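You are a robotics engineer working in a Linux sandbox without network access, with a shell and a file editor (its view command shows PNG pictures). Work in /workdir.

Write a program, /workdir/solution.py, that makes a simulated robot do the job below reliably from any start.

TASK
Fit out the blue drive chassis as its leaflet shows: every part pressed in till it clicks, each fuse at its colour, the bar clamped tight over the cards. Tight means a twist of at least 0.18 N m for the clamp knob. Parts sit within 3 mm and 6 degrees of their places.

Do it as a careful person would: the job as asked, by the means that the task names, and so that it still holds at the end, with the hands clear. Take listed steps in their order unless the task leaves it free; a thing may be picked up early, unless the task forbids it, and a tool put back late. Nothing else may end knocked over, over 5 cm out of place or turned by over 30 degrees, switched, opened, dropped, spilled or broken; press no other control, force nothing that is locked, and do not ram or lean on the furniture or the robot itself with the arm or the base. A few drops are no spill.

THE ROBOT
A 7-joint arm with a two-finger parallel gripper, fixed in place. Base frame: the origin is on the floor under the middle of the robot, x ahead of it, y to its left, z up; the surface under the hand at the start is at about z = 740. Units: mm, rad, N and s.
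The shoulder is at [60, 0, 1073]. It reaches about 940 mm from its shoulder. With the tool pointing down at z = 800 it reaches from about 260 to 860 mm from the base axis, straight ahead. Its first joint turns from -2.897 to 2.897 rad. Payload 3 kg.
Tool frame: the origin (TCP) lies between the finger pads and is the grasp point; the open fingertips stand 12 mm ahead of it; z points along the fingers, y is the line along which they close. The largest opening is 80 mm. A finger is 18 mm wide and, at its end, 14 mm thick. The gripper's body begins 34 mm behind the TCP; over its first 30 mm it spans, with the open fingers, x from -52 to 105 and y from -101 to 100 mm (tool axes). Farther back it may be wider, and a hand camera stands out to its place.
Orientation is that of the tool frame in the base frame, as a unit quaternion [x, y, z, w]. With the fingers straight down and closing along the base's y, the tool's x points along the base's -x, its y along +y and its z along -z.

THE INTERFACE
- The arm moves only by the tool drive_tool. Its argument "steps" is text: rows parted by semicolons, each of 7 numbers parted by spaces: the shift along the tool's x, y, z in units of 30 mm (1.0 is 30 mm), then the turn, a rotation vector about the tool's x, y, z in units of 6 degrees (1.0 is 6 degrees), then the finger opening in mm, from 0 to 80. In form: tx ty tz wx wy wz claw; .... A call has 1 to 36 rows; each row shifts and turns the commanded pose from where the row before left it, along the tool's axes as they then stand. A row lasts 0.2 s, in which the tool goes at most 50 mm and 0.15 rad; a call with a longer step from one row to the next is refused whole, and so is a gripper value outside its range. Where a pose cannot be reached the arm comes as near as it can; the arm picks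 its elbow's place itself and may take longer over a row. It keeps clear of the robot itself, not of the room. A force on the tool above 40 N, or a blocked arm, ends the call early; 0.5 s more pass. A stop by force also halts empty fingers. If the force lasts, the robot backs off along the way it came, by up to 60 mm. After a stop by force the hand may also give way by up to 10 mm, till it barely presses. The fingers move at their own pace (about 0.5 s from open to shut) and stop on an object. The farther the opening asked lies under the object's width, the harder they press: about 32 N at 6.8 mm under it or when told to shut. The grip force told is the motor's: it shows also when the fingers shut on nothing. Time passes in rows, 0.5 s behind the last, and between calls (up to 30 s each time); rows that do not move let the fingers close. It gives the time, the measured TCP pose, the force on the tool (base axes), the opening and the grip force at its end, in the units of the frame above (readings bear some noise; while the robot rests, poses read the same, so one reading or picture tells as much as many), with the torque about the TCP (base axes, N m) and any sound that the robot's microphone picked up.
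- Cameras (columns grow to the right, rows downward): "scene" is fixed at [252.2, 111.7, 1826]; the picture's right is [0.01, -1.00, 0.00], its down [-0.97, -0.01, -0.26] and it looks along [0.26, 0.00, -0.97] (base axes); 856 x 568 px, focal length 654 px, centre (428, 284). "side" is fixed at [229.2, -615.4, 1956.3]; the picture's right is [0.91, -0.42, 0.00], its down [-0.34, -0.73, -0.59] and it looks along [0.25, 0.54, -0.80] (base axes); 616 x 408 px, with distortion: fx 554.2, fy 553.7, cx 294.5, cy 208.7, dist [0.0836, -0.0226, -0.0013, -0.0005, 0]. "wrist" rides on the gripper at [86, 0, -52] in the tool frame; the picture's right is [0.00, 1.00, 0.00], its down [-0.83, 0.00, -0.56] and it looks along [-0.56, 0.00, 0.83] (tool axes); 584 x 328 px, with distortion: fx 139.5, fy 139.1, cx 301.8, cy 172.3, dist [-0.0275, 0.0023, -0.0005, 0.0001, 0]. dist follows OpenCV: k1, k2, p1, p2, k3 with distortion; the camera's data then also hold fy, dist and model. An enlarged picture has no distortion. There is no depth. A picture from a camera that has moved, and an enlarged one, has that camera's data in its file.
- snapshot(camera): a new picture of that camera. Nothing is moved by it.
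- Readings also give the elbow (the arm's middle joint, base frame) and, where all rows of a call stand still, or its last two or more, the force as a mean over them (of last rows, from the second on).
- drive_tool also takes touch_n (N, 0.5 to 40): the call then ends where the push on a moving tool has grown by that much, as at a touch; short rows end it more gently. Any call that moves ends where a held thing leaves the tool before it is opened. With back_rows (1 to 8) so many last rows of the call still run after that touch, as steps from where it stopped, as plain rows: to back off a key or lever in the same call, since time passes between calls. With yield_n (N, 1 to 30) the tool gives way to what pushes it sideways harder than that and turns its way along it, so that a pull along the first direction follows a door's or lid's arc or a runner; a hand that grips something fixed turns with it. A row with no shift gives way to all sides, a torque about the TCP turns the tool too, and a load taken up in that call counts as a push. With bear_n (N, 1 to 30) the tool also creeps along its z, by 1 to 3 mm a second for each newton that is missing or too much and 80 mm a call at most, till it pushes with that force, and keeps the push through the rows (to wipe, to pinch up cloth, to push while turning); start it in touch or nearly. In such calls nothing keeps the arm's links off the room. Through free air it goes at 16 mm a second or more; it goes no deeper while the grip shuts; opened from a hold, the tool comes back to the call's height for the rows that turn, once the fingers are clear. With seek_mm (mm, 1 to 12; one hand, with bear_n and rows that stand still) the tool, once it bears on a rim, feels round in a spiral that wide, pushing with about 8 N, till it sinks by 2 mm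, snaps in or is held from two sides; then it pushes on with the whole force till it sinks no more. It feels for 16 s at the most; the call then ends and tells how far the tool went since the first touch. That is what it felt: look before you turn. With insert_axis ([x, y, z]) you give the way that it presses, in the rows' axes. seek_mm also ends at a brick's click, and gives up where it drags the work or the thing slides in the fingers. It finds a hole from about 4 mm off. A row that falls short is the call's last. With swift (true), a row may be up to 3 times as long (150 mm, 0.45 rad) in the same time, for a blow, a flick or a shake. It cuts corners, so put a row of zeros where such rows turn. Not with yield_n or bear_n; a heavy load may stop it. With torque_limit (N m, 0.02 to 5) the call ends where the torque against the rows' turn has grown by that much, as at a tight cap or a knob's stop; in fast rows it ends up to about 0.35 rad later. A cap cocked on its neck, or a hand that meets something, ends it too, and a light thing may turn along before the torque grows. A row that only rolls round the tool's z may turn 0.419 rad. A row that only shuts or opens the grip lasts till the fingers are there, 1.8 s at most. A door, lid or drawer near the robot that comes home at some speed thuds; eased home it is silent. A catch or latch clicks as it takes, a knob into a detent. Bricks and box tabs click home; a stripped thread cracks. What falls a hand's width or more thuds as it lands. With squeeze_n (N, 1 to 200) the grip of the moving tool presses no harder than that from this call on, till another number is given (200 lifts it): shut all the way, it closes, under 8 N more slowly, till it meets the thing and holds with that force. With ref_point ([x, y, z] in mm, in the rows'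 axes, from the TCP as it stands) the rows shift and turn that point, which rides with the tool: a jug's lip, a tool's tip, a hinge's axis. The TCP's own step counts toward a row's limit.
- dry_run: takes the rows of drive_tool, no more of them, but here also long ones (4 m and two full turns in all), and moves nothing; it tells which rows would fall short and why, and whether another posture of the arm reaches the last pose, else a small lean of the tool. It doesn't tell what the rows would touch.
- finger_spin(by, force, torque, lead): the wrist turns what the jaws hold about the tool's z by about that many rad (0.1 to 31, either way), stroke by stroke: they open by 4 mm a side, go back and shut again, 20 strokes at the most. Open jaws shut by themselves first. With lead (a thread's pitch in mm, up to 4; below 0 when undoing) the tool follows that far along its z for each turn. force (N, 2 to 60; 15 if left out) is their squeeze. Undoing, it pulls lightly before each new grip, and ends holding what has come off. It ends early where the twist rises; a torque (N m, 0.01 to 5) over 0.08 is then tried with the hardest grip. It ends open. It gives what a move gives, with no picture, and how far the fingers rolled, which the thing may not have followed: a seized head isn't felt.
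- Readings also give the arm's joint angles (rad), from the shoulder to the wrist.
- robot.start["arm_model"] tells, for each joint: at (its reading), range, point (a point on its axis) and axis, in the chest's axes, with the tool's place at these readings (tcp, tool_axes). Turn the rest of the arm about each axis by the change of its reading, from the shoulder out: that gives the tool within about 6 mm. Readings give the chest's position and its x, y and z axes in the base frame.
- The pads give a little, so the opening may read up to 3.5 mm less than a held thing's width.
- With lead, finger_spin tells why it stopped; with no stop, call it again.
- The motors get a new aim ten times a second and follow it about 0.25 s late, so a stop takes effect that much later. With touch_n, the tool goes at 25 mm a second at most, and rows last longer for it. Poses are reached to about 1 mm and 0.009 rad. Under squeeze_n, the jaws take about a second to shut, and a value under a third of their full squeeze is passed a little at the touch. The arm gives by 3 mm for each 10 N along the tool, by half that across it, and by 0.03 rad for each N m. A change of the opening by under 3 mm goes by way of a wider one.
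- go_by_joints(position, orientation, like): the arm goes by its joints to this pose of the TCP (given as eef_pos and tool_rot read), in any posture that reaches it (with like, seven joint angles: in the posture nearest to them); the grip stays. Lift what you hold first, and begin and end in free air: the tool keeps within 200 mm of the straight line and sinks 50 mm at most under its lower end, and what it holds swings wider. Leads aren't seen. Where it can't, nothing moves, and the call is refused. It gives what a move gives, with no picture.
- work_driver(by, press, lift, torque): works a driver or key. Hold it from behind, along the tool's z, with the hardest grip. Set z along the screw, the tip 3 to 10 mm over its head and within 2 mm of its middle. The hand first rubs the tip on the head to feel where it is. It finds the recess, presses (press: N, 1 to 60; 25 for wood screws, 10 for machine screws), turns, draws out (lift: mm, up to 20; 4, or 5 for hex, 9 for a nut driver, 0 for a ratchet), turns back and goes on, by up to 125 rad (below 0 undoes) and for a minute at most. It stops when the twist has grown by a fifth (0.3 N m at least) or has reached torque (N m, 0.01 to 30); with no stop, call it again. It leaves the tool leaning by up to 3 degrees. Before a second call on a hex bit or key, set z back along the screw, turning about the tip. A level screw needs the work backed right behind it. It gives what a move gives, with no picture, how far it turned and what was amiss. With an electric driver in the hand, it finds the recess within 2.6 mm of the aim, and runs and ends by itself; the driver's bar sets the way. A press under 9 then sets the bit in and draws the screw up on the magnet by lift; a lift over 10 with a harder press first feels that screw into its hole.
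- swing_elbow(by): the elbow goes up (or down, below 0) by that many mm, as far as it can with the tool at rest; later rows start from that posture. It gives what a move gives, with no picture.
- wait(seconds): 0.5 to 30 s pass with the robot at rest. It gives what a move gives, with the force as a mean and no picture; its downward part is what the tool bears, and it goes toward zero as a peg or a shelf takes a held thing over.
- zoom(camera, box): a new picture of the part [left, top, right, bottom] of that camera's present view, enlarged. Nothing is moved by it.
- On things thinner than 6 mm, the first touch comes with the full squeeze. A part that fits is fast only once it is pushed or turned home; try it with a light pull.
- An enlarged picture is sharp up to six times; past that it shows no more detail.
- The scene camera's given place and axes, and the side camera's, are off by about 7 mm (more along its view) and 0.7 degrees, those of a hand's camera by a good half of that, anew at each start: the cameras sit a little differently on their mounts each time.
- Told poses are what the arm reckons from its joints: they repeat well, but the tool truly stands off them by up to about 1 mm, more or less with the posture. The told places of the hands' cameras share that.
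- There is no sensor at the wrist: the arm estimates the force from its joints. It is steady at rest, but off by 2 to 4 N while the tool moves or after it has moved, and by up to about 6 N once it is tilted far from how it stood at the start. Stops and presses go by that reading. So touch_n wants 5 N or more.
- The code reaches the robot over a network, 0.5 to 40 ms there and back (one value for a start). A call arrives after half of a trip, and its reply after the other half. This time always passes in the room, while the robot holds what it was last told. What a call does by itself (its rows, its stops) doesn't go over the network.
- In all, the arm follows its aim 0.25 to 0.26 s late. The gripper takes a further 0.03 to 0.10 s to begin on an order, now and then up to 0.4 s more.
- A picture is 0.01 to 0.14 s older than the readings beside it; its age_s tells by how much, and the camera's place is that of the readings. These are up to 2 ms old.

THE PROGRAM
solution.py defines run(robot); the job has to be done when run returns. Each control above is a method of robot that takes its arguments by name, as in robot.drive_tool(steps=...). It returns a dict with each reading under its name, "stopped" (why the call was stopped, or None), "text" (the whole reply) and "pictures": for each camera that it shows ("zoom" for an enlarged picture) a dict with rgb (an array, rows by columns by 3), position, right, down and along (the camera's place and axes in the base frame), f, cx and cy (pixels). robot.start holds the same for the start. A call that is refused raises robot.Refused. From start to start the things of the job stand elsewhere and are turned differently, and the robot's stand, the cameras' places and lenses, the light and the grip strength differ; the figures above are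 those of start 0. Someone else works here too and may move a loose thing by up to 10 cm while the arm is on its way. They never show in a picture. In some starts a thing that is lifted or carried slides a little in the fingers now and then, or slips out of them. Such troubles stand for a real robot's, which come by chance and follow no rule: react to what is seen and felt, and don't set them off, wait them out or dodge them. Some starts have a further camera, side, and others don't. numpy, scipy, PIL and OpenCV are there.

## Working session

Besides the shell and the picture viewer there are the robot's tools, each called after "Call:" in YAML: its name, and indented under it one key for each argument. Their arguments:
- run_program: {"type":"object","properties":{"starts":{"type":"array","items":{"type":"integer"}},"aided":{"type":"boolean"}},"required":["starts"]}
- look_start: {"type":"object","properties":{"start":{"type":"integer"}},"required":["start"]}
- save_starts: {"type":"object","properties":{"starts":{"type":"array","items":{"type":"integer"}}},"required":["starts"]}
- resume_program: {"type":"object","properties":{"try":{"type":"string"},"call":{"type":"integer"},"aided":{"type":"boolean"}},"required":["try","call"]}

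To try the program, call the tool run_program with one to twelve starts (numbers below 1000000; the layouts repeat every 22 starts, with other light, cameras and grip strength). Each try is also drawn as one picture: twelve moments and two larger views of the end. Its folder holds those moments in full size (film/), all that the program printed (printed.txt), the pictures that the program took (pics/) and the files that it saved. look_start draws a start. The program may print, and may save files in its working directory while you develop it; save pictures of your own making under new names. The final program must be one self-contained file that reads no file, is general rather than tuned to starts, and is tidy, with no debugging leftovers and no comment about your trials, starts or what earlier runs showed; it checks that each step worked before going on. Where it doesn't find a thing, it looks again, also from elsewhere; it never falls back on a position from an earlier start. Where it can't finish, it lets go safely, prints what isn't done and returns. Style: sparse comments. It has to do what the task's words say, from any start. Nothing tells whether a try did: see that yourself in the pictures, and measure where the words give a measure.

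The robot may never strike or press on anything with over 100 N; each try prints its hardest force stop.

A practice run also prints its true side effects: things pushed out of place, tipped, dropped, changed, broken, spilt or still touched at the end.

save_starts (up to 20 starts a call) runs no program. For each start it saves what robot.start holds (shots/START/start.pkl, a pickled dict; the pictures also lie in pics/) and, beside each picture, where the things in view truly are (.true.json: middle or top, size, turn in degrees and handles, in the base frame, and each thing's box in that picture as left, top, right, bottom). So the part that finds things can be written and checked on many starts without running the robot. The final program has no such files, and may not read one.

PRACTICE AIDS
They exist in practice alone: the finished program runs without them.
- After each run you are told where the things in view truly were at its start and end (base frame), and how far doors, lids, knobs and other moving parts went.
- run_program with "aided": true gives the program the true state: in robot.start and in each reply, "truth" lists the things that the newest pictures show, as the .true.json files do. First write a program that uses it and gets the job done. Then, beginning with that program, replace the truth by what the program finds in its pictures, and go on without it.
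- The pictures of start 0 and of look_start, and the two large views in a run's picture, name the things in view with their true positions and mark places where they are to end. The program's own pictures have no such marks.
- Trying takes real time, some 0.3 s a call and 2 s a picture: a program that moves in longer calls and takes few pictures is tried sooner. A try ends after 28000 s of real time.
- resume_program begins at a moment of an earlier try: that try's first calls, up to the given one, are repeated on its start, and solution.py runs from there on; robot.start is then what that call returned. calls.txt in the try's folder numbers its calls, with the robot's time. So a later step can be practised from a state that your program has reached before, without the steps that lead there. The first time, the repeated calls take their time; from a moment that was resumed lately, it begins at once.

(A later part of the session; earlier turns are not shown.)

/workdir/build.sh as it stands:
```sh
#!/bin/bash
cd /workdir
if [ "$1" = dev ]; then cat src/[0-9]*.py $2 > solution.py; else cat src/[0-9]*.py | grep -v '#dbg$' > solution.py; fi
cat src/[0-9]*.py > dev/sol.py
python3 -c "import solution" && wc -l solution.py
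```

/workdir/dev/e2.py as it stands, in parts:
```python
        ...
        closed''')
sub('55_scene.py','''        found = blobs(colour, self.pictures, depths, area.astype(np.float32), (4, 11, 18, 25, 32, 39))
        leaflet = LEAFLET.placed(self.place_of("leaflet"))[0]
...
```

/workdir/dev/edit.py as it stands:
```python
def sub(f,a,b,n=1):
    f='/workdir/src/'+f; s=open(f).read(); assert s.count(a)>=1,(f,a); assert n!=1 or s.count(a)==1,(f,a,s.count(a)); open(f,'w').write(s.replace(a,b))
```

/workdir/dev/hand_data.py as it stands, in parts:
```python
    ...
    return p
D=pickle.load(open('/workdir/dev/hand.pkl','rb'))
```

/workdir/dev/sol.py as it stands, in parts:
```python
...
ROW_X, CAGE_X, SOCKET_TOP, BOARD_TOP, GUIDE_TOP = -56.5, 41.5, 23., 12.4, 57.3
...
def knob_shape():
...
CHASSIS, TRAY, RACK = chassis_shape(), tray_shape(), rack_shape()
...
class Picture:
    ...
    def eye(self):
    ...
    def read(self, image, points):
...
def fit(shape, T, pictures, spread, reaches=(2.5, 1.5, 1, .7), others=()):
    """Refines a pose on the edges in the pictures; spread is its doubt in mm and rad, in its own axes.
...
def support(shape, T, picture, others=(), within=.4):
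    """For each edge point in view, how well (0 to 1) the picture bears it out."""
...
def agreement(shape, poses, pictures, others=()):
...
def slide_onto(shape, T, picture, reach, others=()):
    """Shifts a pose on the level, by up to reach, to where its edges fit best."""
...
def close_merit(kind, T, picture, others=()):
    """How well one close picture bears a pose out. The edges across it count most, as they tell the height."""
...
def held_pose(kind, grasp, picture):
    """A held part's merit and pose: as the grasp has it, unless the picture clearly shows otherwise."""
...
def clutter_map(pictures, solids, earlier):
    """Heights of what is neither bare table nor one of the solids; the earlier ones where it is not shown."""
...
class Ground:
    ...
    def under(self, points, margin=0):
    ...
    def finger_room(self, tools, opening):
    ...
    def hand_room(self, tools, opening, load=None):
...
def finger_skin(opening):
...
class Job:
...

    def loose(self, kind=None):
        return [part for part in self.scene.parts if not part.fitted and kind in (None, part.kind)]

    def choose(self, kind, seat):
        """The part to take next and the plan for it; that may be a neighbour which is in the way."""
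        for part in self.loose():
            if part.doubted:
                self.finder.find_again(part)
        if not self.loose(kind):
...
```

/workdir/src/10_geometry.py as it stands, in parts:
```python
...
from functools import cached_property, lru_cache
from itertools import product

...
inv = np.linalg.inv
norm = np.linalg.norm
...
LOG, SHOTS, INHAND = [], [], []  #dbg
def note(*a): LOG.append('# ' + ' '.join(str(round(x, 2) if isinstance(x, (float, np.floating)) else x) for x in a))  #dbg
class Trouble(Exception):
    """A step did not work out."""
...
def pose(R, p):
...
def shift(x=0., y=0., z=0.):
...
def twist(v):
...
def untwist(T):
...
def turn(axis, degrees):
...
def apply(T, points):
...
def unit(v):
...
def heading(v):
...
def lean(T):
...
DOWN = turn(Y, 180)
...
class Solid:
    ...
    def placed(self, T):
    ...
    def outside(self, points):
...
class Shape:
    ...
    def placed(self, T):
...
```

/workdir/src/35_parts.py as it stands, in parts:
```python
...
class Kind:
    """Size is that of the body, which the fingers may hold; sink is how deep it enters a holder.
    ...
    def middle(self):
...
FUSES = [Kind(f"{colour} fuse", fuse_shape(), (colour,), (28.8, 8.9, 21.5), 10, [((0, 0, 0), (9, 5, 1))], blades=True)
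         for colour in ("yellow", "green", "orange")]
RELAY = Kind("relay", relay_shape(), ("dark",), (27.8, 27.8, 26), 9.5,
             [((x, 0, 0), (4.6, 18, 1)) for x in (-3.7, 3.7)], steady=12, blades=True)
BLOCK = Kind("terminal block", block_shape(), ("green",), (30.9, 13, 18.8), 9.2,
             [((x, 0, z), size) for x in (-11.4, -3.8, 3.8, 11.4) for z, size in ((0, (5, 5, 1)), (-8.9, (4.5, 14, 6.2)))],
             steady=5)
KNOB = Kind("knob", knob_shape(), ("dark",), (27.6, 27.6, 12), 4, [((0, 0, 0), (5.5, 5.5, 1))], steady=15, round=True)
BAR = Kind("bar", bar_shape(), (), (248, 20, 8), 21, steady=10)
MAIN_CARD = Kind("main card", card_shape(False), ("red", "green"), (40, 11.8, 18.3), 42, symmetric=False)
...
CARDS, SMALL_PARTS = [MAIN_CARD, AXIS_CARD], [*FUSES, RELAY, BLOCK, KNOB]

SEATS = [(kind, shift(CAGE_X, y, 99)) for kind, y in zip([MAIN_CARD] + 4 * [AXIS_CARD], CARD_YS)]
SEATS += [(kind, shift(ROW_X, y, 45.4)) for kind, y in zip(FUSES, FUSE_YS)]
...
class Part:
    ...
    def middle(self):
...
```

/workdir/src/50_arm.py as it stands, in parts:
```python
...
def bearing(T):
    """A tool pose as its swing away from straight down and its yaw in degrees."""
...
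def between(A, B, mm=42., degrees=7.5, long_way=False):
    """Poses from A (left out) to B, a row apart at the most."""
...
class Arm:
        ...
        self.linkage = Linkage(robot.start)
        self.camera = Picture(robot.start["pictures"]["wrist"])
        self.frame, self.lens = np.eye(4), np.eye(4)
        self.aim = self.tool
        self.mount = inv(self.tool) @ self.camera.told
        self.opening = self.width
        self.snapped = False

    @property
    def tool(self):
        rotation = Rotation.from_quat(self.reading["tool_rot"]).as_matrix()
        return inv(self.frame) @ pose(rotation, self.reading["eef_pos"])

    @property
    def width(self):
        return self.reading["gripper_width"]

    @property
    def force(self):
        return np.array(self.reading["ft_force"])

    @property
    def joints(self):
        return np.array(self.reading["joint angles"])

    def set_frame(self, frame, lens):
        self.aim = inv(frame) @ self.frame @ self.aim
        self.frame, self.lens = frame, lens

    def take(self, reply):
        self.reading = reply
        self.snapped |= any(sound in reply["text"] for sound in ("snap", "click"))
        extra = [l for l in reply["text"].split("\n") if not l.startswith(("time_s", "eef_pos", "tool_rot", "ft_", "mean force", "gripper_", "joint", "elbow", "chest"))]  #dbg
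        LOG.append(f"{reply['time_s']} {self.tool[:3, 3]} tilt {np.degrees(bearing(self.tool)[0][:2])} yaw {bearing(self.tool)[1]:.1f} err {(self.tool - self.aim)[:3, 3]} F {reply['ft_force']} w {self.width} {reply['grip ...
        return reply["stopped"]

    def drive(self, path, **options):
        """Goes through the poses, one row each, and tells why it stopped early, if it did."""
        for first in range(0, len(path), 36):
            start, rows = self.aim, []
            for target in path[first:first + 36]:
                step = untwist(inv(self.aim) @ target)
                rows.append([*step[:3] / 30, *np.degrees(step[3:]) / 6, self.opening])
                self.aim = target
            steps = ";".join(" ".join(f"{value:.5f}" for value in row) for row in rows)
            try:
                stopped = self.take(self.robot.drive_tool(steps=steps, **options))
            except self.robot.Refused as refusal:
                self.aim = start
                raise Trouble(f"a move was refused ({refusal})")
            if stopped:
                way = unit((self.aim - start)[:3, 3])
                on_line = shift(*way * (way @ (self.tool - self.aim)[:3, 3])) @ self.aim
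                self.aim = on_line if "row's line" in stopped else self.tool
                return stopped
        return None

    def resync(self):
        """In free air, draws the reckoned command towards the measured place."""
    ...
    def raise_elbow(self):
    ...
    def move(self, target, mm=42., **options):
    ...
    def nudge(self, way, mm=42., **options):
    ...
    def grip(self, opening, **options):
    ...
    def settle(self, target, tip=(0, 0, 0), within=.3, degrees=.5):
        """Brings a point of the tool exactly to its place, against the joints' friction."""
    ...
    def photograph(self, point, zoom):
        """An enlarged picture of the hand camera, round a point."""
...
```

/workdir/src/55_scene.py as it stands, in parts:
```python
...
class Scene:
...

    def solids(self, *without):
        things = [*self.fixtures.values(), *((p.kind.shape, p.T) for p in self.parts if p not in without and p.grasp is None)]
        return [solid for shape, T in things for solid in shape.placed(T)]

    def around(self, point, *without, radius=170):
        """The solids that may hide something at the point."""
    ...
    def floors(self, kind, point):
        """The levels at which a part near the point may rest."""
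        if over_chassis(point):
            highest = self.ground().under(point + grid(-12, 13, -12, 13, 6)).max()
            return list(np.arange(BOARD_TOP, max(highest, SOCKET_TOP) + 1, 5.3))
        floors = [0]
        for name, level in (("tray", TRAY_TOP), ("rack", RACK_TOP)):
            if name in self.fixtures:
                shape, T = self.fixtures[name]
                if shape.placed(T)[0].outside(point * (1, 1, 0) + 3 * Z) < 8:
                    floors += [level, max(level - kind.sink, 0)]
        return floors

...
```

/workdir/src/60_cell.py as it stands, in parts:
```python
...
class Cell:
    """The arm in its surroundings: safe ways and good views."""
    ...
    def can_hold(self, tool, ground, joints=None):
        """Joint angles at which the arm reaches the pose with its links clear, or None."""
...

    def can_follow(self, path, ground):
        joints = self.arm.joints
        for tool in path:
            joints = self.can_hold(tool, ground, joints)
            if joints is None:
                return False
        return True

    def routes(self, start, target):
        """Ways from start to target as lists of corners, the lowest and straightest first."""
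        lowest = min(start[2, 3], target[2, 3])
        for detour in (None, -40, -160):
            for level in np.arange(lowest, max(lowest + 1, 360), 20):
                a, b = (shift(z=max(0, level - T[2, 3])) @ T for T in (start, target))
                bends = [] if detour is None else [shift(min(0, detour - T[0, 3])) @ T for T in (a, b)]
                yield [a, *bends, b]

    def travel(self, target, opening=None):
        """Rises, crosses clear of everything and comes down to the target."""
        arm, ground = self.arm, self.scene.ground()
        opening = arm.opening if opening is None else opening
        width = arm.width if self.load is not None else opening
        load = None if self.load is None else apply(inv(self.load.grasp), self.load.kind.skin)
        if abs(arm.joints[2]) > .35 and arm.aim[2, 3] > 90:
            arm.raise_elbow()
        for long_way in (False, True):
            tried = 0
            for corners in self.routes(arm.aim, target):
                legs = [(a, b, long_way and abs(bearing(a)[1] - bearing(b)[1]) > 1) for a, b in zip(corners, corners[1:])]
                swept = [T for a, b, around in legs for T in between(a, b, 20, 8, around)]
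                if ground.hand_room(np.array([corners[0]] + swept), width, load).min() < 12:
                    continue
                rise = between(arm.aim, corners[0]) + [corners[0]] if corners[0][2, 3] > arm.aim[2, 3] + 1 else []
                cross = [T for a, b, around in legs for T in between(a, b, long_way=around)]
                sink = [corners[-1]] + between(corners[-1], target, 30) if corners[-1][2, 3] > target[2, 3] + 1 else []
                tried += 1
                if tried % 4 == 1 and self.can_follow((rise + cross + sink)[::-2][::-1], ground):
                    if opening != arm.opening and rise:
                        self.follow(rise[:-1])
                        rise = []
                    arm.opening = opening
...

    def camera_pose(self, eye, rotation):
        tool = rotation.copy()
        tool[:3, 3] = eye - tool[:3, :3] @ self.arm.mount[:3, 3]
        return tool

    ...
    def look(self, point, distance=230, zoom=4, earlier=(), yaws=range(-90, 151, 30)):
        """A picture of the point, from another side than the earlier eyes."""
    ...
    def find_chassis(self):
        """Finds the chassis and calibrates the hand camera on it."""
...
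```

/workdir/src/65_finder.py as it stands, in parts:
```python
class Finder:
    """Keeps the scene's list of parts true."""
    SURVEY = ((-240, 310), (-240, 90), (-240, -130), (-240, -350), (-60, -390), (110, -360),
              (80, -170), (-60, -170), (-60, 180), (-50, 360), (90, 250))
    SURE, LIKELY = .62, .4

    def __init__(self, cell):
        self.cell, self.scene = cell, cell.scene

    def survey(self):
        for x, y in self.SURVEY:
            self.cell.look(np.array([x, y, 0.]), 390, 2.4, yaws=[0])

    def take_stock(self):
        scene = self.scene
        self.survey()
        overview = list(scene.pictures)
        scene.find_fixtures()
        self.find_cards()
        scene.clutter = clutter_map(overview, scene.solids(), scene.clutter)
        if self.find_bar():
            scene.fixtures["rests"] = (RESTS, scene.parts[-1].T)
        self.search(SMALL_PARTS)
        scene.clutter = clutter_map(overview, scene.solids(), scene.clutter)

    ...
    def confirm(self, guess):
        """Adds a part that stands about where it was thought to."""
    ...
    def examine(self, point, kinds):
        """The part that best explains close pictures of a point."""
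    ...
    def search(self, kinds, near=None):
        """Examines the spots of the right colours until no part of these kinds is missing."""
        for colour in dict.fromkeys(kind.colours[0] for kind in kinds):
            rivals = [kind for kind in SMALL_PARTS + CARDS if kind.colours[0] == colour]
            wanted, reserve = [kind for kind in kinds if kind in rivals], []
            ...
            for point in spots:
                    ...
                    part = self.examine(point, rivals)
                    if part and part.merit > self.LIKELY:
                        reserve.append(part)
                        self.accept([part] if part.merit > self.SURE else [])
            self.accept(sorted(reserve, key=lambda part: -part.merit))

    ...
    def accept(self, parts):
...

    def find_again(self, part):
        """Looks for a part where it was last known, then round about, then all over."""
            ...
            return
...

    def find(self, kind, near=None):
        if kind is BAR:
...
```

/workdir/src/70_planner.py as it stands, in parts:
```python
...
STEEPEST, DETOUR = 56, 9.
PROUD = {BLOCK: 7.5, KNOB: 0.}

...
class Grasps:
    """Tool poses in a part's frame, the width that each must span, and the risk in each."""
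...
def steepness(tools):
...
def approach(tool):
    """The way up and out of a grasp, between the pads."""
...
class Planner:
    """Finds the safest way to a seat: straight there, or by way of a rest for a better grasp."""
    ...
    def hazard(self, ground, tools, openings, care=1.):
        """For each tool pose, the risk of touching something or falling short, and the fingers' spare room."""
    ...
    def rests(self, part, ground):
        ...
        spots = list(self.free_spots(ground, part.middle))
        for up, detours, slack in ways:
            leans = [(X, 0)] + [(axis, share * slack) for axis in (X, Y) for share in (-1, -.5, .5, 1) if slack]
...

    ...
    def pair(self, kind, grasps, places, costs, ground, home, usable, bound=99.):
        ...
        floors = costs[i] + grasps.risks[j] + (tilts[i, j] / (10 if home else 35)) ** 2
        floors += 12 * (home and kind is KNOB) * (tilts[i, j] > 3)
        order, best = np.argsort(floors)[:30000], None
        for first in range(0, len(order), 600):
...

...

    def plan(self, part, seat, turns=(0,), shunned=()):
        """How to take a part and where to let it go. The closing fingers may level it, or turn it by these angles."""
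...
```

View /workdir/pics/a.png

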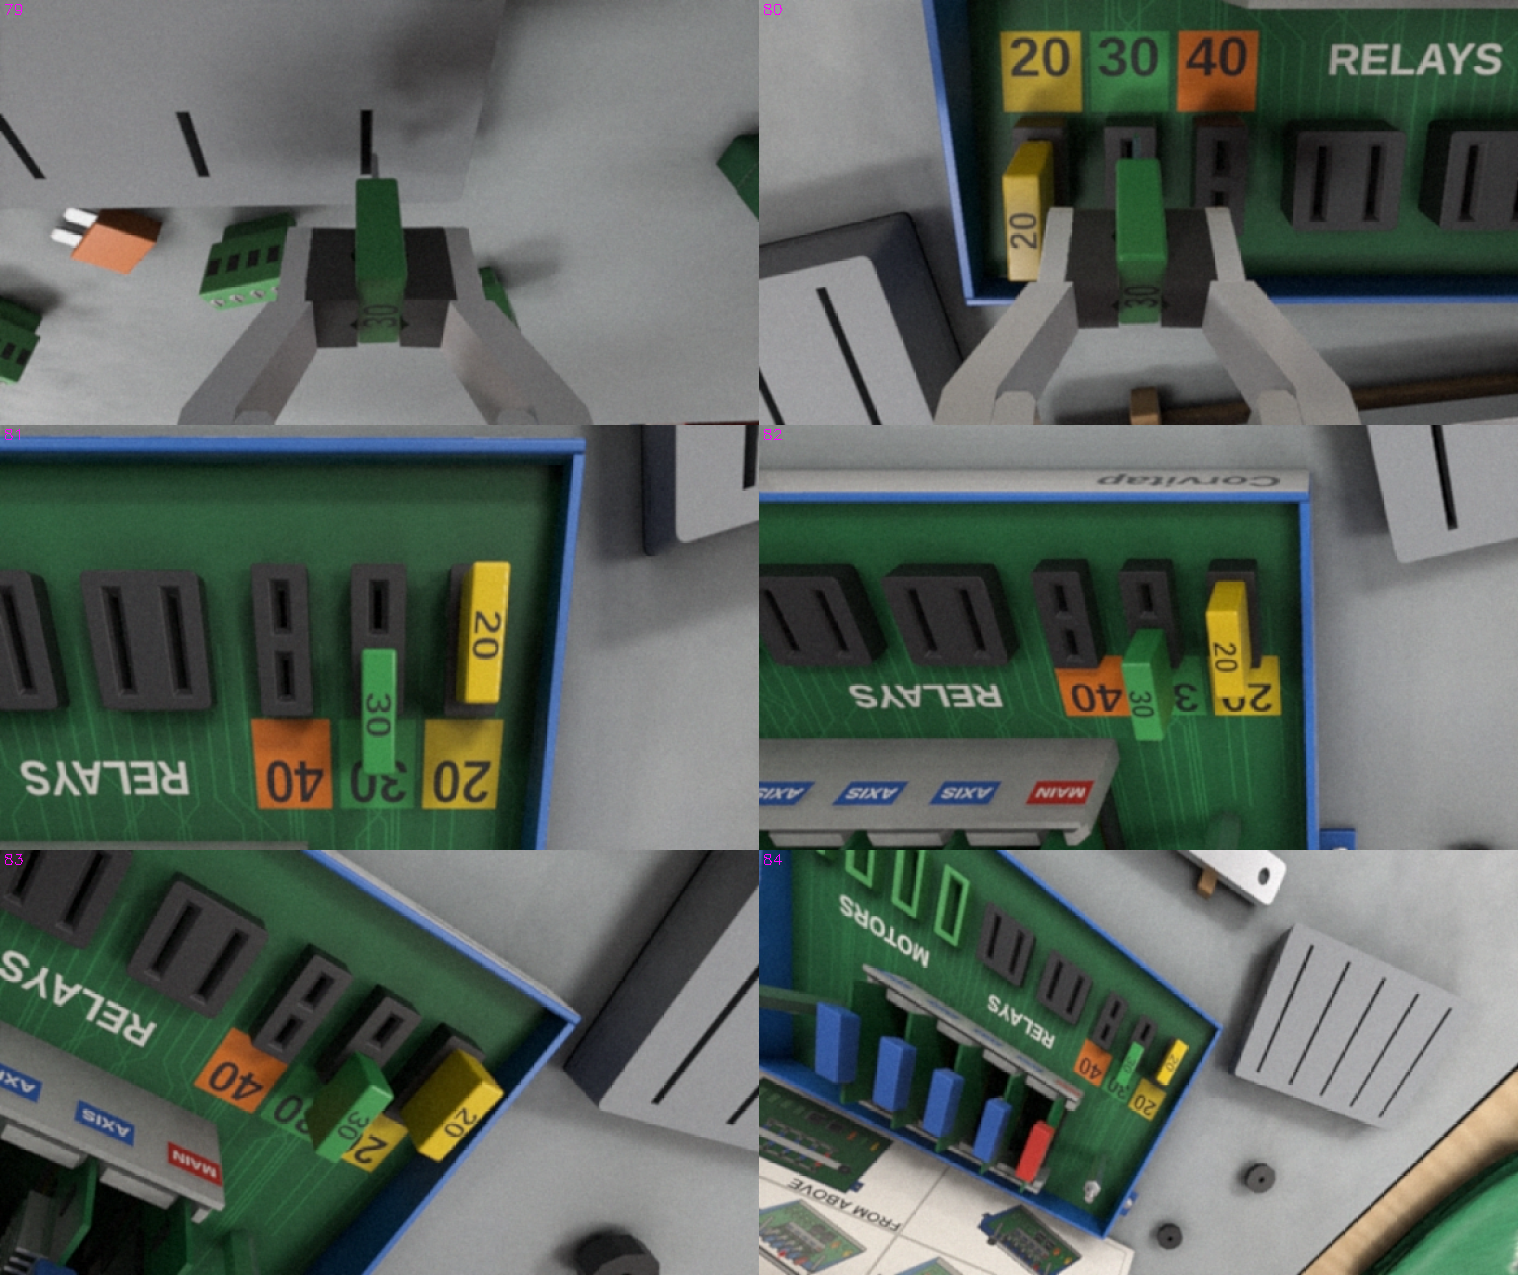

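```bash
cd /workdir && cp -r src dev/src_before_$(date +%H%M) && cat > src/80_hand.py <<'EOF'
# ---------------------------------------------------------------- handling parts

class Hand:
    """Takes a part, keeps an eye on how it sits in the fingers, and makes it fast."""

    def __init__(self, cell):
        self.cell, self.arm, self.scene = cell, cell.arm, cell.scene
        self.origin, self.unseen = None, []

    def feel_down(self, way, force=12.):
        """Moves till something is met, and tells how much of the way is left."""
        arm = self.arm
        goal, before = arm.aim[:3, 3] + way, arm.force
        for _ in range(3):
            stopped = arm.nudge(goal - arm.aim[:3, 3], 5, touch_n=force)
            self.cell.check_load()
            if not stopped or norm(arm.force - before) > 5:
                break
        return unit(way) @ (goal - arm.tool[:3, 3])

    def sight(self, part):
        """The part as a picture from just above shows it; raises if it is no longer there."""
        picture = self.arm.photograph(part.middle, 2 if part.kind is BAR else 3.5)
        shape, others, upward = part.kind.shape, self.scene.around(part.middle, part), part.T[2, :3] ** 2
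        spread = np.r_[1.5 - 1.2 * upward, .015 + .025 * upward]
        tries = [fit(shape, T, [picture], spread, (2, 1.2, .8, .6), others)[0]
                 for T in (part.T, slide_onto(shape, part.T, picture, 5, others))]
        marks = [support(shape, T, picture, others) for T in tries]
        best = int(marks[1].sum() > 1.2 * marks[0].sum())
        note("sight", picture.number, part.kind.name, untwist(inv(part.T) @ tries[best]) * (1, 1, 1, 57, 57, 57), len(marks[best]), marks[best].mean())  #dbg
        if len(marks[best]) < 30:
            return part.T
        if marks[best].mean() > .4 and norm(apply(tries[best], part.kind.middle) - part.middle) < 3.5:
            return tries[best]
        if any(norm(part.middle - point) < 1.5 for point in self.unseen):
            return part.T
        self.unseen.append(part.middle)
        self.scene.doubt(part)
        raise Trouble(f"the {part.kind.name} is no longer where it was")

    def take(self, part, plan):
        arm, up = self.arm, approach(plan.pick)
        tips = apply(plan.pick, finger_skin(round(plan.opening)))[:, 2].min()
        rise = up * max(4, (part.levels.max() + 3 - tips) / up[2])
        self.cell.travel(shift(*rise + 14 * Z) @ plan.pick, plan.opening)
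        pick = self.sight(part) @ inv(part.T) @ plan.pick
        self.scene.doubt(part)
        arm.move(shift(*rise) @ pick)
        arm.settle(shift(*rise) @ pick, within=.4 if plan.opening < plan.span + 8 else .8)
        arrived = self.feel_down(-rise) < 3
        if arrived:
            arm.grip(0)
        if not (arrived and -2.4 < arm.width - plan.span < 1):
            arm.grip(max(plan.opening, arm.width + 3.3 * arrived))
            arm.nudge(rise + 10 * Z, 8)
            part.merit = 0
            raise Trouble(f"the fingers did not get hold of the {part.kind.name}")
        part.grasp = plan.grasp @ twist(untwist(inv(pick) @ arm.tool) * (1, 0, 1, 0, 1, 0))
        self.cell.load, self.origin = part, arm.tool
        lifted = shift(z=part.kind.sink + 12) @ arm.aim
        self.cell.follow(between(arm.aim, lifted, 8) + [lifted] * 2)

    def inspect(self, part):
        """Measures how the part sits in the fingers. Returns the picture, how clear it is, and the change."""
        kind, corners = part.kind, part.kind.shape.corners
        picture = self.arm.photograph(apply(self.arm.tool @ inv(part.grasp), corners.mean(0)), 2.6 if kind in SMALL_PARTS else 1.7)
        if kind is BAR:
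            return picture, 1, 0
        merit, T = held_pose(kind, part.grasp, picture)
        change = norm(apply(T, corners) - apply(picture.tool @ inv(part.grasp), corners), axis=1).max()
        note("in hand", picture.number, kind.name, untwist(inv(picture.tool) @ T @ part.grasp) * (1, 1, 1, 57, 57, 57), "merit", merit, "moved", change)  #dbg
        INHAND.append((picture.number, kind.name, T))  #dbg
        if merit < .25:
            return picture, merit, 0
        part.grasp = inv(T) @ picture.tool
        return picture, merit, change

    def release(self, T):
        """Notes that the held part is now loose, at about this pose."""
        part, self.cell.load = self.cell.load, None
        part.T, part.grasp = T, None
        self.scene.doubt(part)

    def let_go(self, by=3.4):
        """Opens the fingers and draws them off the part."""
        arm, part = self.arm, self.cell.load
        self.release(arm.tool @ inv(part.grasp))
        arm.grip(arm.width + by)
        tips = apply(arm.tool, finger_skin(round(arm.opening)))[:, 2].min()
        arm.nudge(approach(arm.tool) * max(6, part.levels.max() + 8 - tips), 6)

    def way_back(self, part):
        """The pose in which the held part goes back to where it was taken."""
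        T = self.origin @ inv(part.grasp)
        return shift(z=max(0, part.levels.min() - apply(T, part.kind.shape.corners)[:, 2].min())) @ T

    def set_down(self, part, place):
        arm, above = self.arm, (part.kind.sink + 2) * Z
        arm.move(shift(*above) @ place @ part.grasp)
        arm.settle(shift(*above) @ place @ part.grasp, apply(inv(part.grasp), part.kind.middle), .5)
        left = self.feel_down(-above - .8 * Z, 8)
        note("set down", left)  #dbg
        room = self.scene.ground().finger_room(shift(z=1) @ arm.tool[None], arm.width + 3)[0]
        self.let_go(3.4 + np.clip(room, 0, 8))

    def push_in(self, part, seat):
        """Lowers the part into its seat as far as the fingers can take it; tells whether it went in."""
        arm, kind = self.arm, part.kind
        goal, enough, force = {BLOCK: (7, 8.4, 12), BAR: (0, 11, 10), KNOB: (4, 9.5, 8)}.get(kind, (-4, 0, 18))
        over = shift(z=kind.sink + 2) @ seat @ part.grasp
        arm.snapped = False
        arm.move(over)
        arm.settle(over, apply(inv(part.grasp), kind.shape.corners[:, 2].min() * Z), degrees=.25 if kind is BAR else .5)
        height = goal + self.feel_down((goal - kind.sink - 2) * Z, force)
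        note("pushed to", height, arm.snapped)  #dbg
        if not arm.snapped and height > enough:
            axis = [round(float(v), 4) for v in -arm.aim[2, :3]]
            arm.drive([arm.aim] * 2, bear_n=25 if force > 12 else 10, seek_mm=3, insert_axis=axis)
            arm.aim = arm.tool
            self.cell.check_load()
            height = (arm.tool @ inv(part.grasp) - seat)[2, 3]
            note("sought to", height, arm.snapped)  #dbg
        return arm.snapped or height < max(enough, 4)

    def sees_at(self, part, seat, heights):
        """Whether a picture from here shows the part in its seat, within this range of heights."""
        kind, others = part.kind, self.scene.around(seat[:3, 3], part)
        picture = self.arm.photograph(apply(seat, kind.middle), 2 if kind is BAR else 3.5)
        tries = [fit(kind.shape, shift(z=height) @ seat, [picture], (.5, .5, 1.5, .015, .015, .015), (2, 1.2, .8, .6), others)[0]
                 for height in (0, 3.5, 7)]
        merit, T = max(((close_merit(kind, T, picture, others), T) for T in tries), key=lambda found: found[0])
        note("seen", picture.number, kind.name, untwist(inv(seat) @ T) * (1, 1, 1, 57, 57, 57), merit)  #dbg
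        INHAND.append((picture.number, kind.name, T))  #dbg
        return merit > .45 and sits_in(kind, T, seat, heights)

    def press(self, seat):
        """Presses on a part's top with shut fingers till it clicks."""
        arm, over = self.arm, shift(*seat[:3, 3] + 25 * Z) @ DOWN
        arm.snapped = False
        for force in (15, 25, 35):
            self.cell.travel(over, 0)
            arm.settle(over, within=.6)
            left = self.feel_down(-(13 + .3 * force) * Z, force)
            note("pressed", left - .3 * force, arm.snapped)  #dbg
            arm.nudge(20 * Z, 10)
            if arm.snapped:
                break

    def tighten(self, seat, hold, sweep):
        """Turns a knob down its stud in strokes, quickly till it is snug and then slowly till it is tight."""
        arm, opening = self.arm, 37

        def tool(angle, height=0.):
            return seat @ shift(z=height) @ turn(Z, -angle) @ hold

        self.cell.travel(tool(0, 24), opening)
        arm.settle(tool(0, 24), within=.5)
        if self.feel_down(-24 * Z) > 3:
            raise Trouble("the fingers did not get round the knob")
        angle, snug = 0, False
        for _ in range(32):
            arm.grip(0)
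            if not 24 < arm.width < 30:
                break
            step, limit = (2, TIGHT) if snug else (8, .1)
            angles = np.arange(sweep, angle, -step)[::-1][:36]
            stopped = arm.drive([tool(a, -1.2 * (a - angle) / sweep) for a in angles], torque_limit=limit)
            angle = (180 - sweep / 2 - heading((inv(seat) @ arm.tool @ inv(hold))[:3, 0])) % 360 - 180 + sweep / 2
            note("stroke", angle, snug, arm.reading["ft_torque"], arm.width)  #dbg
            arm.grip(opening)
            if stopped and snug:
                arm.nudge(24 * Z, 8)
                return True
            snug |= bool(stopped)
            flats = 36 * max(0, round(angle / 36))
            arm.drive([tool(angle - back) for back in np.linspace(0, flats, flats // 8 + 2)])
            arm.resync()
            angle -= flats
        arm.grip(opening)
        arm.nudge(24 * Z, 8)
        return False


EOF
cat > src/90_job.py <<'EOF'
# ---------------------------------------------------------------- the job

class Job:
    TURNS = (-45, -30, -20, -10, 10, 20, 30)

    def __init__(self, robot):
        self.cell = Cell(robot)
        self.arm, self.scene = self.cell.arm, self.cell.scene
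        self.finder, self.planner, self.hand = Finder(self.cell), Planner(self.cell), Hand(self.cell)
        self.to_do, self.shunned, self.wary = list(range(len(SEATS))), [], True

    def choose(self, kind, seat):
        """The plan for the next part to take, and that part; it may be one that is in the way."""
        loose = [part for part in self.scene.loose()
                 if not any(wanted is part.kind and other is not seat and sits_in(wanted, part.T, other) for wanted, other in SEATS)]
        blocking = [part for part in loose
                    if min(solid.outside(apply(part.T, part.kind.skin)).min() for solid in kind.shape.placed(seat)) < 2]
        parts = blocking or sorted((part for part in loose if part.kind is kind), key=lambda part: lean(part.T))
        best = None
        for turns, part in product(((0,), self.TURNS), parts):
            if best is None or best[0].cost > (3 if turns == (0,) else 46):
                plan = self.planner.plan(part, seat if part.kind is kind else None, turns, self.shunned)
                best = (plan, part) if plan and (best is None or plan.cost < best[0].cost) else best
        for part, other in product(parts, loose):
            if best is None and other not in parts and norm(other.middle - part.middle) < 110:
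                plan = self.planner.plan(other, None, (0,), self.shunned)
                best = plan and (plan, other)
        return best

    def fetch(self, part, plan):
        """Takes a part. The first time that it looks other than expected, it goes back to be examined anew."""
        note("plan", part.kind.name, part.middle, "cost", plan.cost, "home", plan.home, "tilt", steepness(plan.pick), "opening", plan.opening, plan.grasp[:3, 3])  #dbg
        self.shunned.append(plan.pick)
        self.hand.take(part, plan)
        _, clarity, _ = self.hand.inspect(part)
        if clarity < .47 and self.wary:
            self.wary, part.merit = False, 0
            self.hand.set_down(part, self.hand.way_back(part))
            raise Trouble(f"the {part.kind.name} did not sit in the fingers as expected")
        self.shunned.pop()

    def deliver(self, part, seat):
        """Carries the held part to its seat, or to a rest, and lets go; tells whether it went into the seat."""
        pushes = 0
        for attempt in range(6):
            plan = self.planner.place(part, seat, Grasps(part.grasp[None], np.array([self.arm.width + .6]), np.zeros(1)))
            place = plan.place if plan else self.hand.way_back(part)
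            note("deliver", plan and plan.cost, plan and plan.home, place[:3, 3], lean(place), steepness(place @ part.grasp))  #dbg
            self.cell.travel(shift(z=part.kind.sink + 12) @ place @ part.grasp)
            picture, _, change = self.hand.inspect(part)
            if change > 3 and attempt < 4:
                continue
            if not (plan and plan.home):
                self.hand.set_down(part, place)
                return False
            if self.hand.push_in(part, self.chassis_in(picture, part) @ place):
                self.hand.let_go()
                return True
            self.arm.nudge((part.kind.sink + 5) * Z, 8)
            pushes += 1
            if pushes == 2:
                break
        part.merit = 0
        raise Trouble(f"the {part.kind.name} did not go in")

    def chassis_in(self, picture, held):
        """Where the picture has the chassis, which takes out the arm's error in this posture."""
        others = held.kind.shape.placed(picture.tool @ inv(held.grasp))
        others += [solid for part in self.scene.parts if part.fitted for solid in part.solids]
        T, _ = fit(CHASSIS, np.eye(4), [picture], (1, 1, .6, .002, .002, .003), (2, 1.2, .8, .6), others)
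        note("chassis", untwist(T) * (1, 1, 1, 57, 57, 57), agreement(CHASSIS, [T], [picture], others))  #dbg
        return T if agreement(CHASSIS, [T], [picture], others) > .3 else np.eye(4)

    def fasten(self, part, seat):
        """Makes a part fast that sits in its seat; tells whether that worked."""
        if part.kind is BAR:
            return (part.T - seat)[2, 3] < 2.5
        if part.kind is KNOB:
            tight = self.hand.tighten(seat, *self.planner.stroke(part, seat))
            return tight and self.hand.sees_at(part, seat, 2)
        self.hand.press(seat)
        return self.arm.snapped or self.hand.sees_at(part, seat, .8)

    def recover(self):
        """After a trouble, sets a held part down, or notes a lost one as such."""
        for _ in range(2):
            with suppress(Trouble):
                if self.cell.holds():
                    self.deliver(self.cell.load, None)
        with suppress(Trouble):
            if self.cell.holds():
                self.hand.feel_down(-self.arm.aim[2, 3] * Z, 8)
                self.hand.let_go()
        if self.cell.load is not None:
            T = self.arm.tool @ inv(self.cell.load.grasp)
            fall = apply(T, self.cell.load.kind.shape.corners)[:, 2].min() - self.scene.ground().under(T[:3, 3])
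            self.hand.release(shift(z=-max(fall, 0)) @ T)

    def fill(self, kind, seat):
        """Gets a part of the kind into the seat and makes it fast; returns it, or None."""
        self.wary, stuck = True, False
        for _ in range(10):
            if self.arm.reading["time_s"] > 2700: raise RuntimeError("too long")  #dbg
            try:
                self.finder.refresh(kind)
                part = next((part for part in self.scene.loose(kind) if sits_in(kind, part.T, seat)), None)
                if part is None or stuck and kind is not KNOB:
                    plan, part = self.choose(kind, seat) or (None, None)
                    if part is None:
                        return None
                    self.fetch(part, plan)
                    stuck = False
                    if not self.deliver(part, seat if part.kind is kind else None):
                        continue
                    if self.arm.snapped and kind not in (BAR, KNOB):
                        return part
                    if not self.hand.sees_at(part, seat, 2.5 if kind is BAR else 10):
                        continue
                    part.T = seat
                stuck = True
                self.scene.doubt(part)
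                if self.fasten(part, seat):
                    return part
            except Trouble as trouble:
                print(f"At {self.arm.reading['time_s']:.0f} s {trouble}.")
                note("TROUBLE", trouble)  #dbg
                self.recover()
        return None

    def work(self):
        self.cell.find_chassis()
        self.finder.take_stock()
        for stage, needs in ((CARDS + FUSES + [RELAY, BLOCK], []), ([BAR], CARDS), ([KNOB], [BAR])):
            if any(SEATS[i][0] in needs for i in self.to_do):
                return
            for i in 2 * [i for i in self.to_do if SEATS[i][0] in stage]:
                part = i in self.to_do and self.fill(*SEATS[i])
                if part:
                    part.T, part.fitted, part.doubted = SEATS[i][1], True, False
                    self.to_do.remove(i)
                    note("DONE", part.kind.name, time.process_time())  #dbg

    def withdraw(self):
        self.recover()
        with suppress(Trouble):
            self.cell.travel(shift(-170, 0, 260) @ DOWN)


def run(robot):
    job = Job(robot)
    try:
        job.work()
    except Trouble as trouble:
        print(f"Stopped: {trouble}.")
    except Exception: traceback.print_exc()  #dbg
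    job.withdraw()
    left = ", ".join(SEATS[i][0].name for i in job.to_do)
    print(f"Not fitted: {left}." if left else "The chassis is fitted out.")
    pickle.dump(dict(frame=job.arm.frame, lens=job.arm.lens, mount=job.arm.mount, shots=SHOTS, inhand=INHAND, clutter=job.scene.clutter[::4, ::4], fix={k: v[1] for k, v in job.scene.fixtures.items()}, parts=[(p.kind.name, p.T, p.merit) for p in job.scene.parts]), open("state.pkl", "wb"))  #dbg
    open("log.txt", "w").write("\n".join(LOG))  #dbg
EOF
cat > /tmp/e1.py <<'EOF'
import sys; sys.path.insert(0,'/workdir/dev')
from edit import sub
# parts
sub('35_parts.py','KNOB = Kind("knob", knob_shape(), ("dark",), (27.6, 27.6, 12), 4,','KNOB = Kind("knob", knob_shape(), ("dark",), (27.6, 27.6, 12), 13,')
sub('35_parts.py','(248, 20, 8), 21,','(248, 20, 8), 24,')
sub('35_parts.py','''    @property
    def solids(self):
        return self.kind.shape.placed(self.T)
''','''    @property
    def levels(self):
        return apply(self.T, self.kind.shape.corners)[:, 2]

    @property
    def solids(self):
        return self.kind.shape.placed(self.T)


def sits_in(kind, T, seat, proud=10.):
    """Whether a part at this pose is in the seat, standing no prouder than that."""
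    x, y, z = (T - seat)[:3, 3]
    along = T[:3, 0] @ seat[:3, 0]
    aligned = kind.round or (abs(along) if kind.symmetric else along) > .99
    return aligned and np.hypot(x, y) < 2.5 and -2.5 < z < proud and lean(T) < (1 if kind is BAR else 6)


''')
sub('35_parts.py','SEATS = [(kind, shift(CAGE_X, y, 99))','TIGHT = .26  # N m\nSEATS = [(kind, shift(CAGE_X, y, 99))')
# scene
sub('55_scene.py','''    def solids(self, *without):''','''    def loose(self, kind=None):
        return [part for part in self.parts if not part.fitted and kind in (None, part.kind)]

    def doubt(self, part):
        """Notes that a part may have moved, which puts the pictures out of date."""
        part.doubted, self.pictures = True, []

    def solids(self, *without):''')
sub('55_scene.py','max(level - kind.sink, 0)]','max(level - (4 if kind is KNOB else kind.sink), 0)]')
# arm
sub('50_arm.py','''                self.aim = on_line if "row's line" in stopped else self.tool''','''                self.aim = on_line if "row's line" in stopped and np.allclose(start[:3, :3], self.aim[:3, :3]) else self.tool''')
sub('50_arm.py',"F {reply['ft_force']} w","F {reply['ft_force']} Tz {reply['ft_torque'][2]} w")
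# cell
s=open('/workdir/src/60_cell.py').read()
a=s.index('    def can_follow'); b=s.index('    def camera_pose')
s=s[:a]+'''    def can_follow(self, path, ground):
        joints = self.arm.joints
        for tool in path:
            solved = self.can_hold(tool, ground, joints)
            if solved is None and norm((tool - self.arm.aim)[:3, 3]) > 60:
                return False
            joints = joints if solved is None else solved
        return True

    def routes(self, target, ground, width):
        """Clear ways to the target, the lowest and straightest first: the rows up, and the rest."""
        start = self.arm.aim
        load = None if self.load is None else apply(inv(self.load.grasp), self.load.kind.skin)
        lowest = min(start[2, 3], target[2, 3])
        for long_way, detour, level in product((False, True), (None, -40, -160), np.arange(lowest, max(lowest + 1, 360), 20)):
            first, last = (shift(z=max(0, level - T[2, 3])) @ T for T in (start, target))
            corners = [first, *(shift(min(0, detour - T[0, 3])) @ T for T in (first, last) if detour), last]
            legs = [(a, b, long_way and abs(bearing(a)[1] - bearing(b)[1]) > 1) for a, b in zip(corners, corners[1:])]
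            swept = [T for a, b, around in legs for T in between(a, b, 20, 8, around)]
            if ground.hand_room(np.array([first] + swept), width, load).min() >= 12:
                cross = [T for a, b, around in legs for T in between(a, b, long_way=around)]
                sink = [last] + between(last, target, 30) if level > target[2, 3] + 1 else []
                yield between(start, first) if level > start[2, 3] + 1 else [], cross + sink

    def travel(self, target, opening=None):
        """Rises, crosses clear of everything and comes down to the target."""
        arm, ground = self.arm, self.scene.ground()
        opening = arm.opening if opening is None else opening
        if abs(arm.joints[2]) > .35 and arm.aim[2, 3] > 90:
            arm.raise_elbow()
        fallback = None
        for rise, rest in islice(self.routes(target, ground, opening if self.load is None else arm.width), 0, None, 4):
            if self.can_follow((rise + rest)[::-2][::-1], ground):
                break
            fallback = fallback or (rise, rest)
        else:
            if fallback is None or self.can_hold(target, ground) is None:
                raise Trouble("there was no free way to a place")
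            rise, rest = fallback
            note("fallback route")  #dbg
        if opening != arm.opening:
            self.follow(rise)
            rise, arm.opening = [], opening
        self.follow(rise + rise[-1:] + rest + [target] * 2)
        if norm(untwist(inv(target) @ arm.tool) * (1, 1, 1, 60, 60, 60)) > 8:
            arm.aim = arm.tool
            raise Trouble("the arm fell short of a place")

    def follow(self, path):
        stopped = self.arm.drive(path)
        self.check_load()
        if stopped:
            raise Trouble(f"the arm was {stopped}")
        self.arm.resync()

    def holds(self):
        return self.load is not None and self.arm.width > min(self.load.kind.size) - 4

    def check_load(self):
        if self.load is not None and not self.holds():
            raise Trouble(f"the {self.load.kind.name} slipped out of the fingers")

'''+s[b:]
open('/workdir/src/60_cell.py','w').write(s)
sub('10_geometry.py','from itertools import product','from itertools import islice, product')
# finder
sub('65_finder.py','class Finder:','# ---------------------------------------------------------------- keeping track of the parts\n\nclass Finder:')
sub('65_finder.py','''        for x, y in self.SURVEY:
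            self.cell.look(np.array([x, y, 0.]), 390, 2.4, yaws=[0])
''','''        for x, y in self.SURVEY:
            self.cell.look(np.array([x, y, 0.]), 390, 2.4, yaws=[0])
        return list(self.scene.pictures)
''')
sub('65_finder.py','''        self.survey()
        overview = list(scene.pictures)
''','''        overview = self.survey()
''')
sub('65_finder.py','''                    if part and part.merit > self.LIKELY:
                        reserve.append(part)
                        self.accept([part] if part.merit > self.SURE else [])
''','''                    if part and part.merit > self.SURE:
                        self.accept([part])
                    elif part and part.merit > self.LIKELY and part.middle[1] > self.OWN_SIDE:
                        reserve.append(part)
                    else:
                        self.scene.blanks.append(point)
''')
sub('65_finder.py','    SURE, LIKELY = .62, .4\n','    SURE, LIKELY, OWN_SIDE = .62, .4, -410\n')
s=open('/workdir/src/65_finder.py').read()
a=s.index('    def find_again'); b=s.index('    def find(self')
s=s[:a]+'''    def refresh(self, kind):
        """Looks again at the parts in doubt, and all over the table if none of this kind is at hand."""
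        scene = self.scene
        for part in scene.loose():
            if part.doubted:
                self.find_again(part)
        if not scene.loose(kind):
            scene.pictures = []
            overview = self.survey()
            self.find(kind)
            scene.clutter = clutter_map(overview, scene.solids(), scene.clutter)

    def find_again(self, part):
        """Looks for a part where it was last known, then round about."""
        kind, point = part.kind, part.middle
        self.scene.parts.remove(part)
        missing = self.missing(kind)
        if (part.merit or kind is BAR) and self.confirm(part):
            return
        if kind is not BAR:
            found = self.examine(point, [kind])
            self.accept([found] if found and found.merit > self.SURE else [])
        if self.missing(kind) == missing:
            eyes = []
            for _ in range(4):
                picture = self.cell.look(point * (1, 1, 0), 340, 1.9, eyes)
                eyes += [picture.eye] if picture else []
            self.find(kind, point)

'''+s[b:]
open('/workdir/src/65_finder.py','w').write(s)
# planner
sub('70_planner.py','PROUD = {BLOCK: 7.5, KNOB: 0.}','PROUD = {BLOCK: 7.5, KNOB: 5.5}')
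sub('70_planner.py','''        floors += 12 * (home and kind is KNOB) * (tilts[i, j] > 3)
''','')
sub('70_planner.py','''        for up, detours, slack in ways:''','''        for up, detours, slack in [] if kind in CARDS and rests else ways:''')
sub('70_planner.py','''    def plan(self, part, seat''','''    def stroke(self, knob, seat):
        """The hold on a knob at the start of a stroke, as upright as reach allows, and the stroke's angle."""
        ground, yaws = self.scene.ground(knob), np.arange(150, -151, -6)
        for tilt in (0, 12, 20, 28, 36):
            level = 6 * np.cos(np.radians(tilt)) + 9 * np.sin(np.radians(tilt)) - 13
            holds = np.array([shift(z=level) @ turn(Z, yaw) @ turn(Y, -tilt) @ DOWN @ shift(z=-6) for yaw in yaws])
            risks, _ = self.hazard(ground, seat @ holds, np.full(len(yaws), 37))
            joints = [self.cell.can_hold(tool, ground) for tool in shift(z=24) @ seat @ holds]
            risks += [np.inf if angles is None or abs(angles[6]) > 2.6 else .3 * abs(angles[6]) for angles in joints]
            for sweep in (144, 108):
                worst = np.lib.stride_tricks.sliding_window_view(risks, sweep // 6 + 1).max(1)
                note("stroke plan", tilt, sweep, yaws[worst.argmin()], worst.min())  #dbg
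                if worst.min() < 9:
                    return holds[worst.argmin()], sweep
        raise Trouble("a knob was out of reach for turning")

    def plan(self, part, seat''')
EOF
python3 /tmp/e1.py; cat dev/t_stock.out
```

```text
0 t51 miss [] bad [] ex 15 merits 76 75 71 68 67 90 93 83 116 114 118 115 96 71 93 66 71
1 t46 miss [] bad [] ex 12 merits 79 78 76 73 67 86 81 112 114 114 116 100 80 95 75 92 70
2 t44 miss [] bad [] ex 12 merits 79 75 73 70 68 75 92 112 108 112 111 80 96 74 84 88 97
3 t45 miss [] bad [] ex 14 merits 83 85 85 87 81 84 94 82 121 116 124 117 66 98 95 84 82
4 t49 miss [] bad [] ex 12 merits 74 74 72 70 72 83 95 116 90 66 116 98 81 69 72 92 97
5 t55 miss [] bad [('main card', np.float64(4.5)), ('knob', np.float64(4.9))] ex 18 merits 58 55 63 58 56 66 79 64 105 107 109 118 68 73 85 57 56
6 t49 miss [] bad [] ex 12 merits 74 69 74 77 78 76 92 74 114 110 112 108 81 82 79 91 94
7 t47 miss [] bad [] ex 11 merits 76 78 68 67 65 81 87 111 112 116 88 105 76 80 66 94 89
```

```bash
cd /workdir && cat > /tmp/e2.py <<'EOF'
import sys; sys.path.insert(0,'/workdir/dev')
from edit import sub
sub('80_hand.py','flats = 36 * max(0, round(angle / 36))','flats = 36 * int(max(0, angle + 6) // 36)')
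EOF
python3 /tmp/e2.py && cat > dev/x_knob.py <<'EOF'


_init = Job.__init__
def __init(self, robot):
    _init(self, robot); self.to_do = [14, 15, 16]
Job.__init__ = __init
_search = Finder.search
Finder.search = lambda self, kinds, near=None: _search(self, [KNOB] if len(kinds) > 1 else kinds, near)
_withdraw = Job.withdraw
def __withdraw(self):
    _withdraw(self)
    arm = self.arm
    note("reach test")
    arm.nudge((0, 0, 300)); arm.nudge((0, 700, 0)); note("out")
    arm.nudge((0, -300, 0)); note("back"); arm.nudge((0, -50, 0))
Job.withdraw = __withdraw
EOF
./build.sh dev dev/x_knob.py && cd dev && cat > t_stroke.py <<'EOF'
from t_plan import *
for s in range(22):
    c=load(s); pl=Planner(c); sc=c.scene
    for kind,seat in SEATS[:15]:
        p=sc.loose(kind)[0]; p.T=seat; p.fitted=True
    out=[]
    for kind,seat in SEATS[15:]:
        LOG.clear(); p=sc.loose(kind)[0]; p.T=seat; t=time.time()
        try: pl.stroke(p,seat)
        except Trouble as e: out.append('FAIL')
        out.append(LOG[-1][13:]+' t%.1f'%(time.time()-t)); p.fitted=True
    print(s,out,flush=True)
EOF
OMP_NUM_THREADS=1 python3 t_stroke.py; cat t_stock.out | tail -n +9
```

```text
2339 solution.py
0 [' 0 144 90 0.38 t0.3', ' 0 144 72 0.38 t0.6']
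1 [' 0 144 96 0.39 t0.3', ' 0 144 78 0.38 t0.5']
2 [' 0 144 102 1.14 t0.4', ' 0 144 84 0.38 t0.3']
3 [' 0 144 90 0.39 t0.2', ' 0 144 66 0.39 t0.2']
4 [' 0 144 90 0.38 t0.2', ' 0 144 72 0.38 t0.4']
5 [' 0 144 102 1.04 t0.5', ' 0 144 84 0.38 t0.2']
6 [' 0 144 90 0.39 t0.2', ' 0 144 66 0.39 t0.1']
7 [' 0 144 90 0.39 t0.2', ' 0 144 66 0.39 t0.2']
8 [' 0 144 96 0.39 t0.2', ' 0 144 78 0.38 t0.2']
9 [' 28 108 78 3.11 t1.8', ' 0 144 84 0.38 t0.2']
10 [' 0 144 96 0.38 t0.2', ' 0 144 78 0.38 t0.2']
11 [' 0 144 96 0.38 t0.3', ' 0 144 78 0.38 t0.2']
12 [' 0 144 96 0.38 t0.4', ' 0 144 78 0.38 t0.2']
8 t48 miss [] bad [] ex 12 merits 78 82 77 70 74 84 98 114 79 116 115 113 97 88 86 86 96
9 t49 miss [] bad [] ex 13 merits 78 66 68 59 66 90 90 112 113 75 112 109 89 76 90 78 83Traceback (most recent call last):
  File "/workdir/dev/t_stroke.py", line 8, in <module>
    LOG.clear(); p=sc.loose(kind)[0]; p.T=seat; t=time.time()
                   ~~~~~~~~~~~~~~^^^
IndexError: list index out of range
```

Call:
run_program:
  starts: [9]

```text
start 9: the program ran to its end; ended at 851 s after 351 calls; force stops 0; side effects: none; picture: runs/016_start9/film.png
truly, at the start (base frame, mm): retaining bar middle [246.0, 596.0, 756.0], turned -45.0 degrees; main card middle [125.0, 810.0, 788.0], turned -48.0 degrees; axis card middle [87.0, 852.0, 788.0], turned -48.0 degrees; axis card middle [167.0, 763.0, 788.0], turned -48.0 degrees; axis card middle [107.0, 830.0, 788.0], turned -48.0 degrees; axis card middle [147.0, 786.0, 788.0], turned -48.0 degrees; yellow fuse middle [495.0, 438.0, 763.0], turned -45.0 degrees; green fuse middle [471.0, 306.0, 744.0], turned -140.0 degrees; orange fuse middle [462.0, 471.0, 763.0], turned -45.0 degrees; relay middle [724.0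, 595.0, 758.0], turned -67.0 degrees; relay middle [512.0, 592.0, 758.0], turned -122.0 degrees; terminal block middle [201.0, 491.0, 754.0], turned 161.0 degrees; terminal block middle [311.0, 594.0, 754.0], turned -142.0 degrees; terminal block middle [707.0, 532.0, 754.0], turned -2.0 degrees; terminal block middle [429.0, 511.0, 754.0], turned 43.0 degrees; clamp knob middle [59.0, 703.0, 748.0], turned -126.0 degrees
truly, at the end (base frame, mm): retaining bar middle [407.0, 725.0, 844.0], turned 135.0 degrees; main card middle [125.0, 810.0, 788.0], turned -48.0 degrees; axis card middle [87.0, 852.0, 788.0], turned -48.0 degrees; axis card middle [167.0, 763.0, 788.0], turned -48.0 degrees; axis card middle [107.0, 830.0, 788.0], turned -48.0 degrees; axis card middle [147.0, 786.0, 788.0], turned -48.0 degrees; yellow fuse middle [495.0, 438.0, 763.0], turned -45.0 degrees; green fuse middle [471.0, 306.0, 744.0], turned -140.0 degrees; orange fuse middle [462.0, 471.0, 763.0], turned -45.0 degrees; relay middle [724.0, 595.0, 758.0], turned -67.0 degrees; relay middle [512.0, 592.0, 758.0], turned -122.0 degrees; terminal block middle [201.0, 491.0, 754.0], turned 161.0 degrees; terminal block middle [311.0, 594.0, 754.0], turned -142.0 degrees; terminal block middle [707.0, 532.0, 754.0], turned -2.0 degrees; terminal block middle [429.0, 511.0, 754.0], turned 43.0 degrees; clamp knob middle [486.0, 646.0, 857.0], turned -54.0 degrees
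The chassis is fitted out.
```

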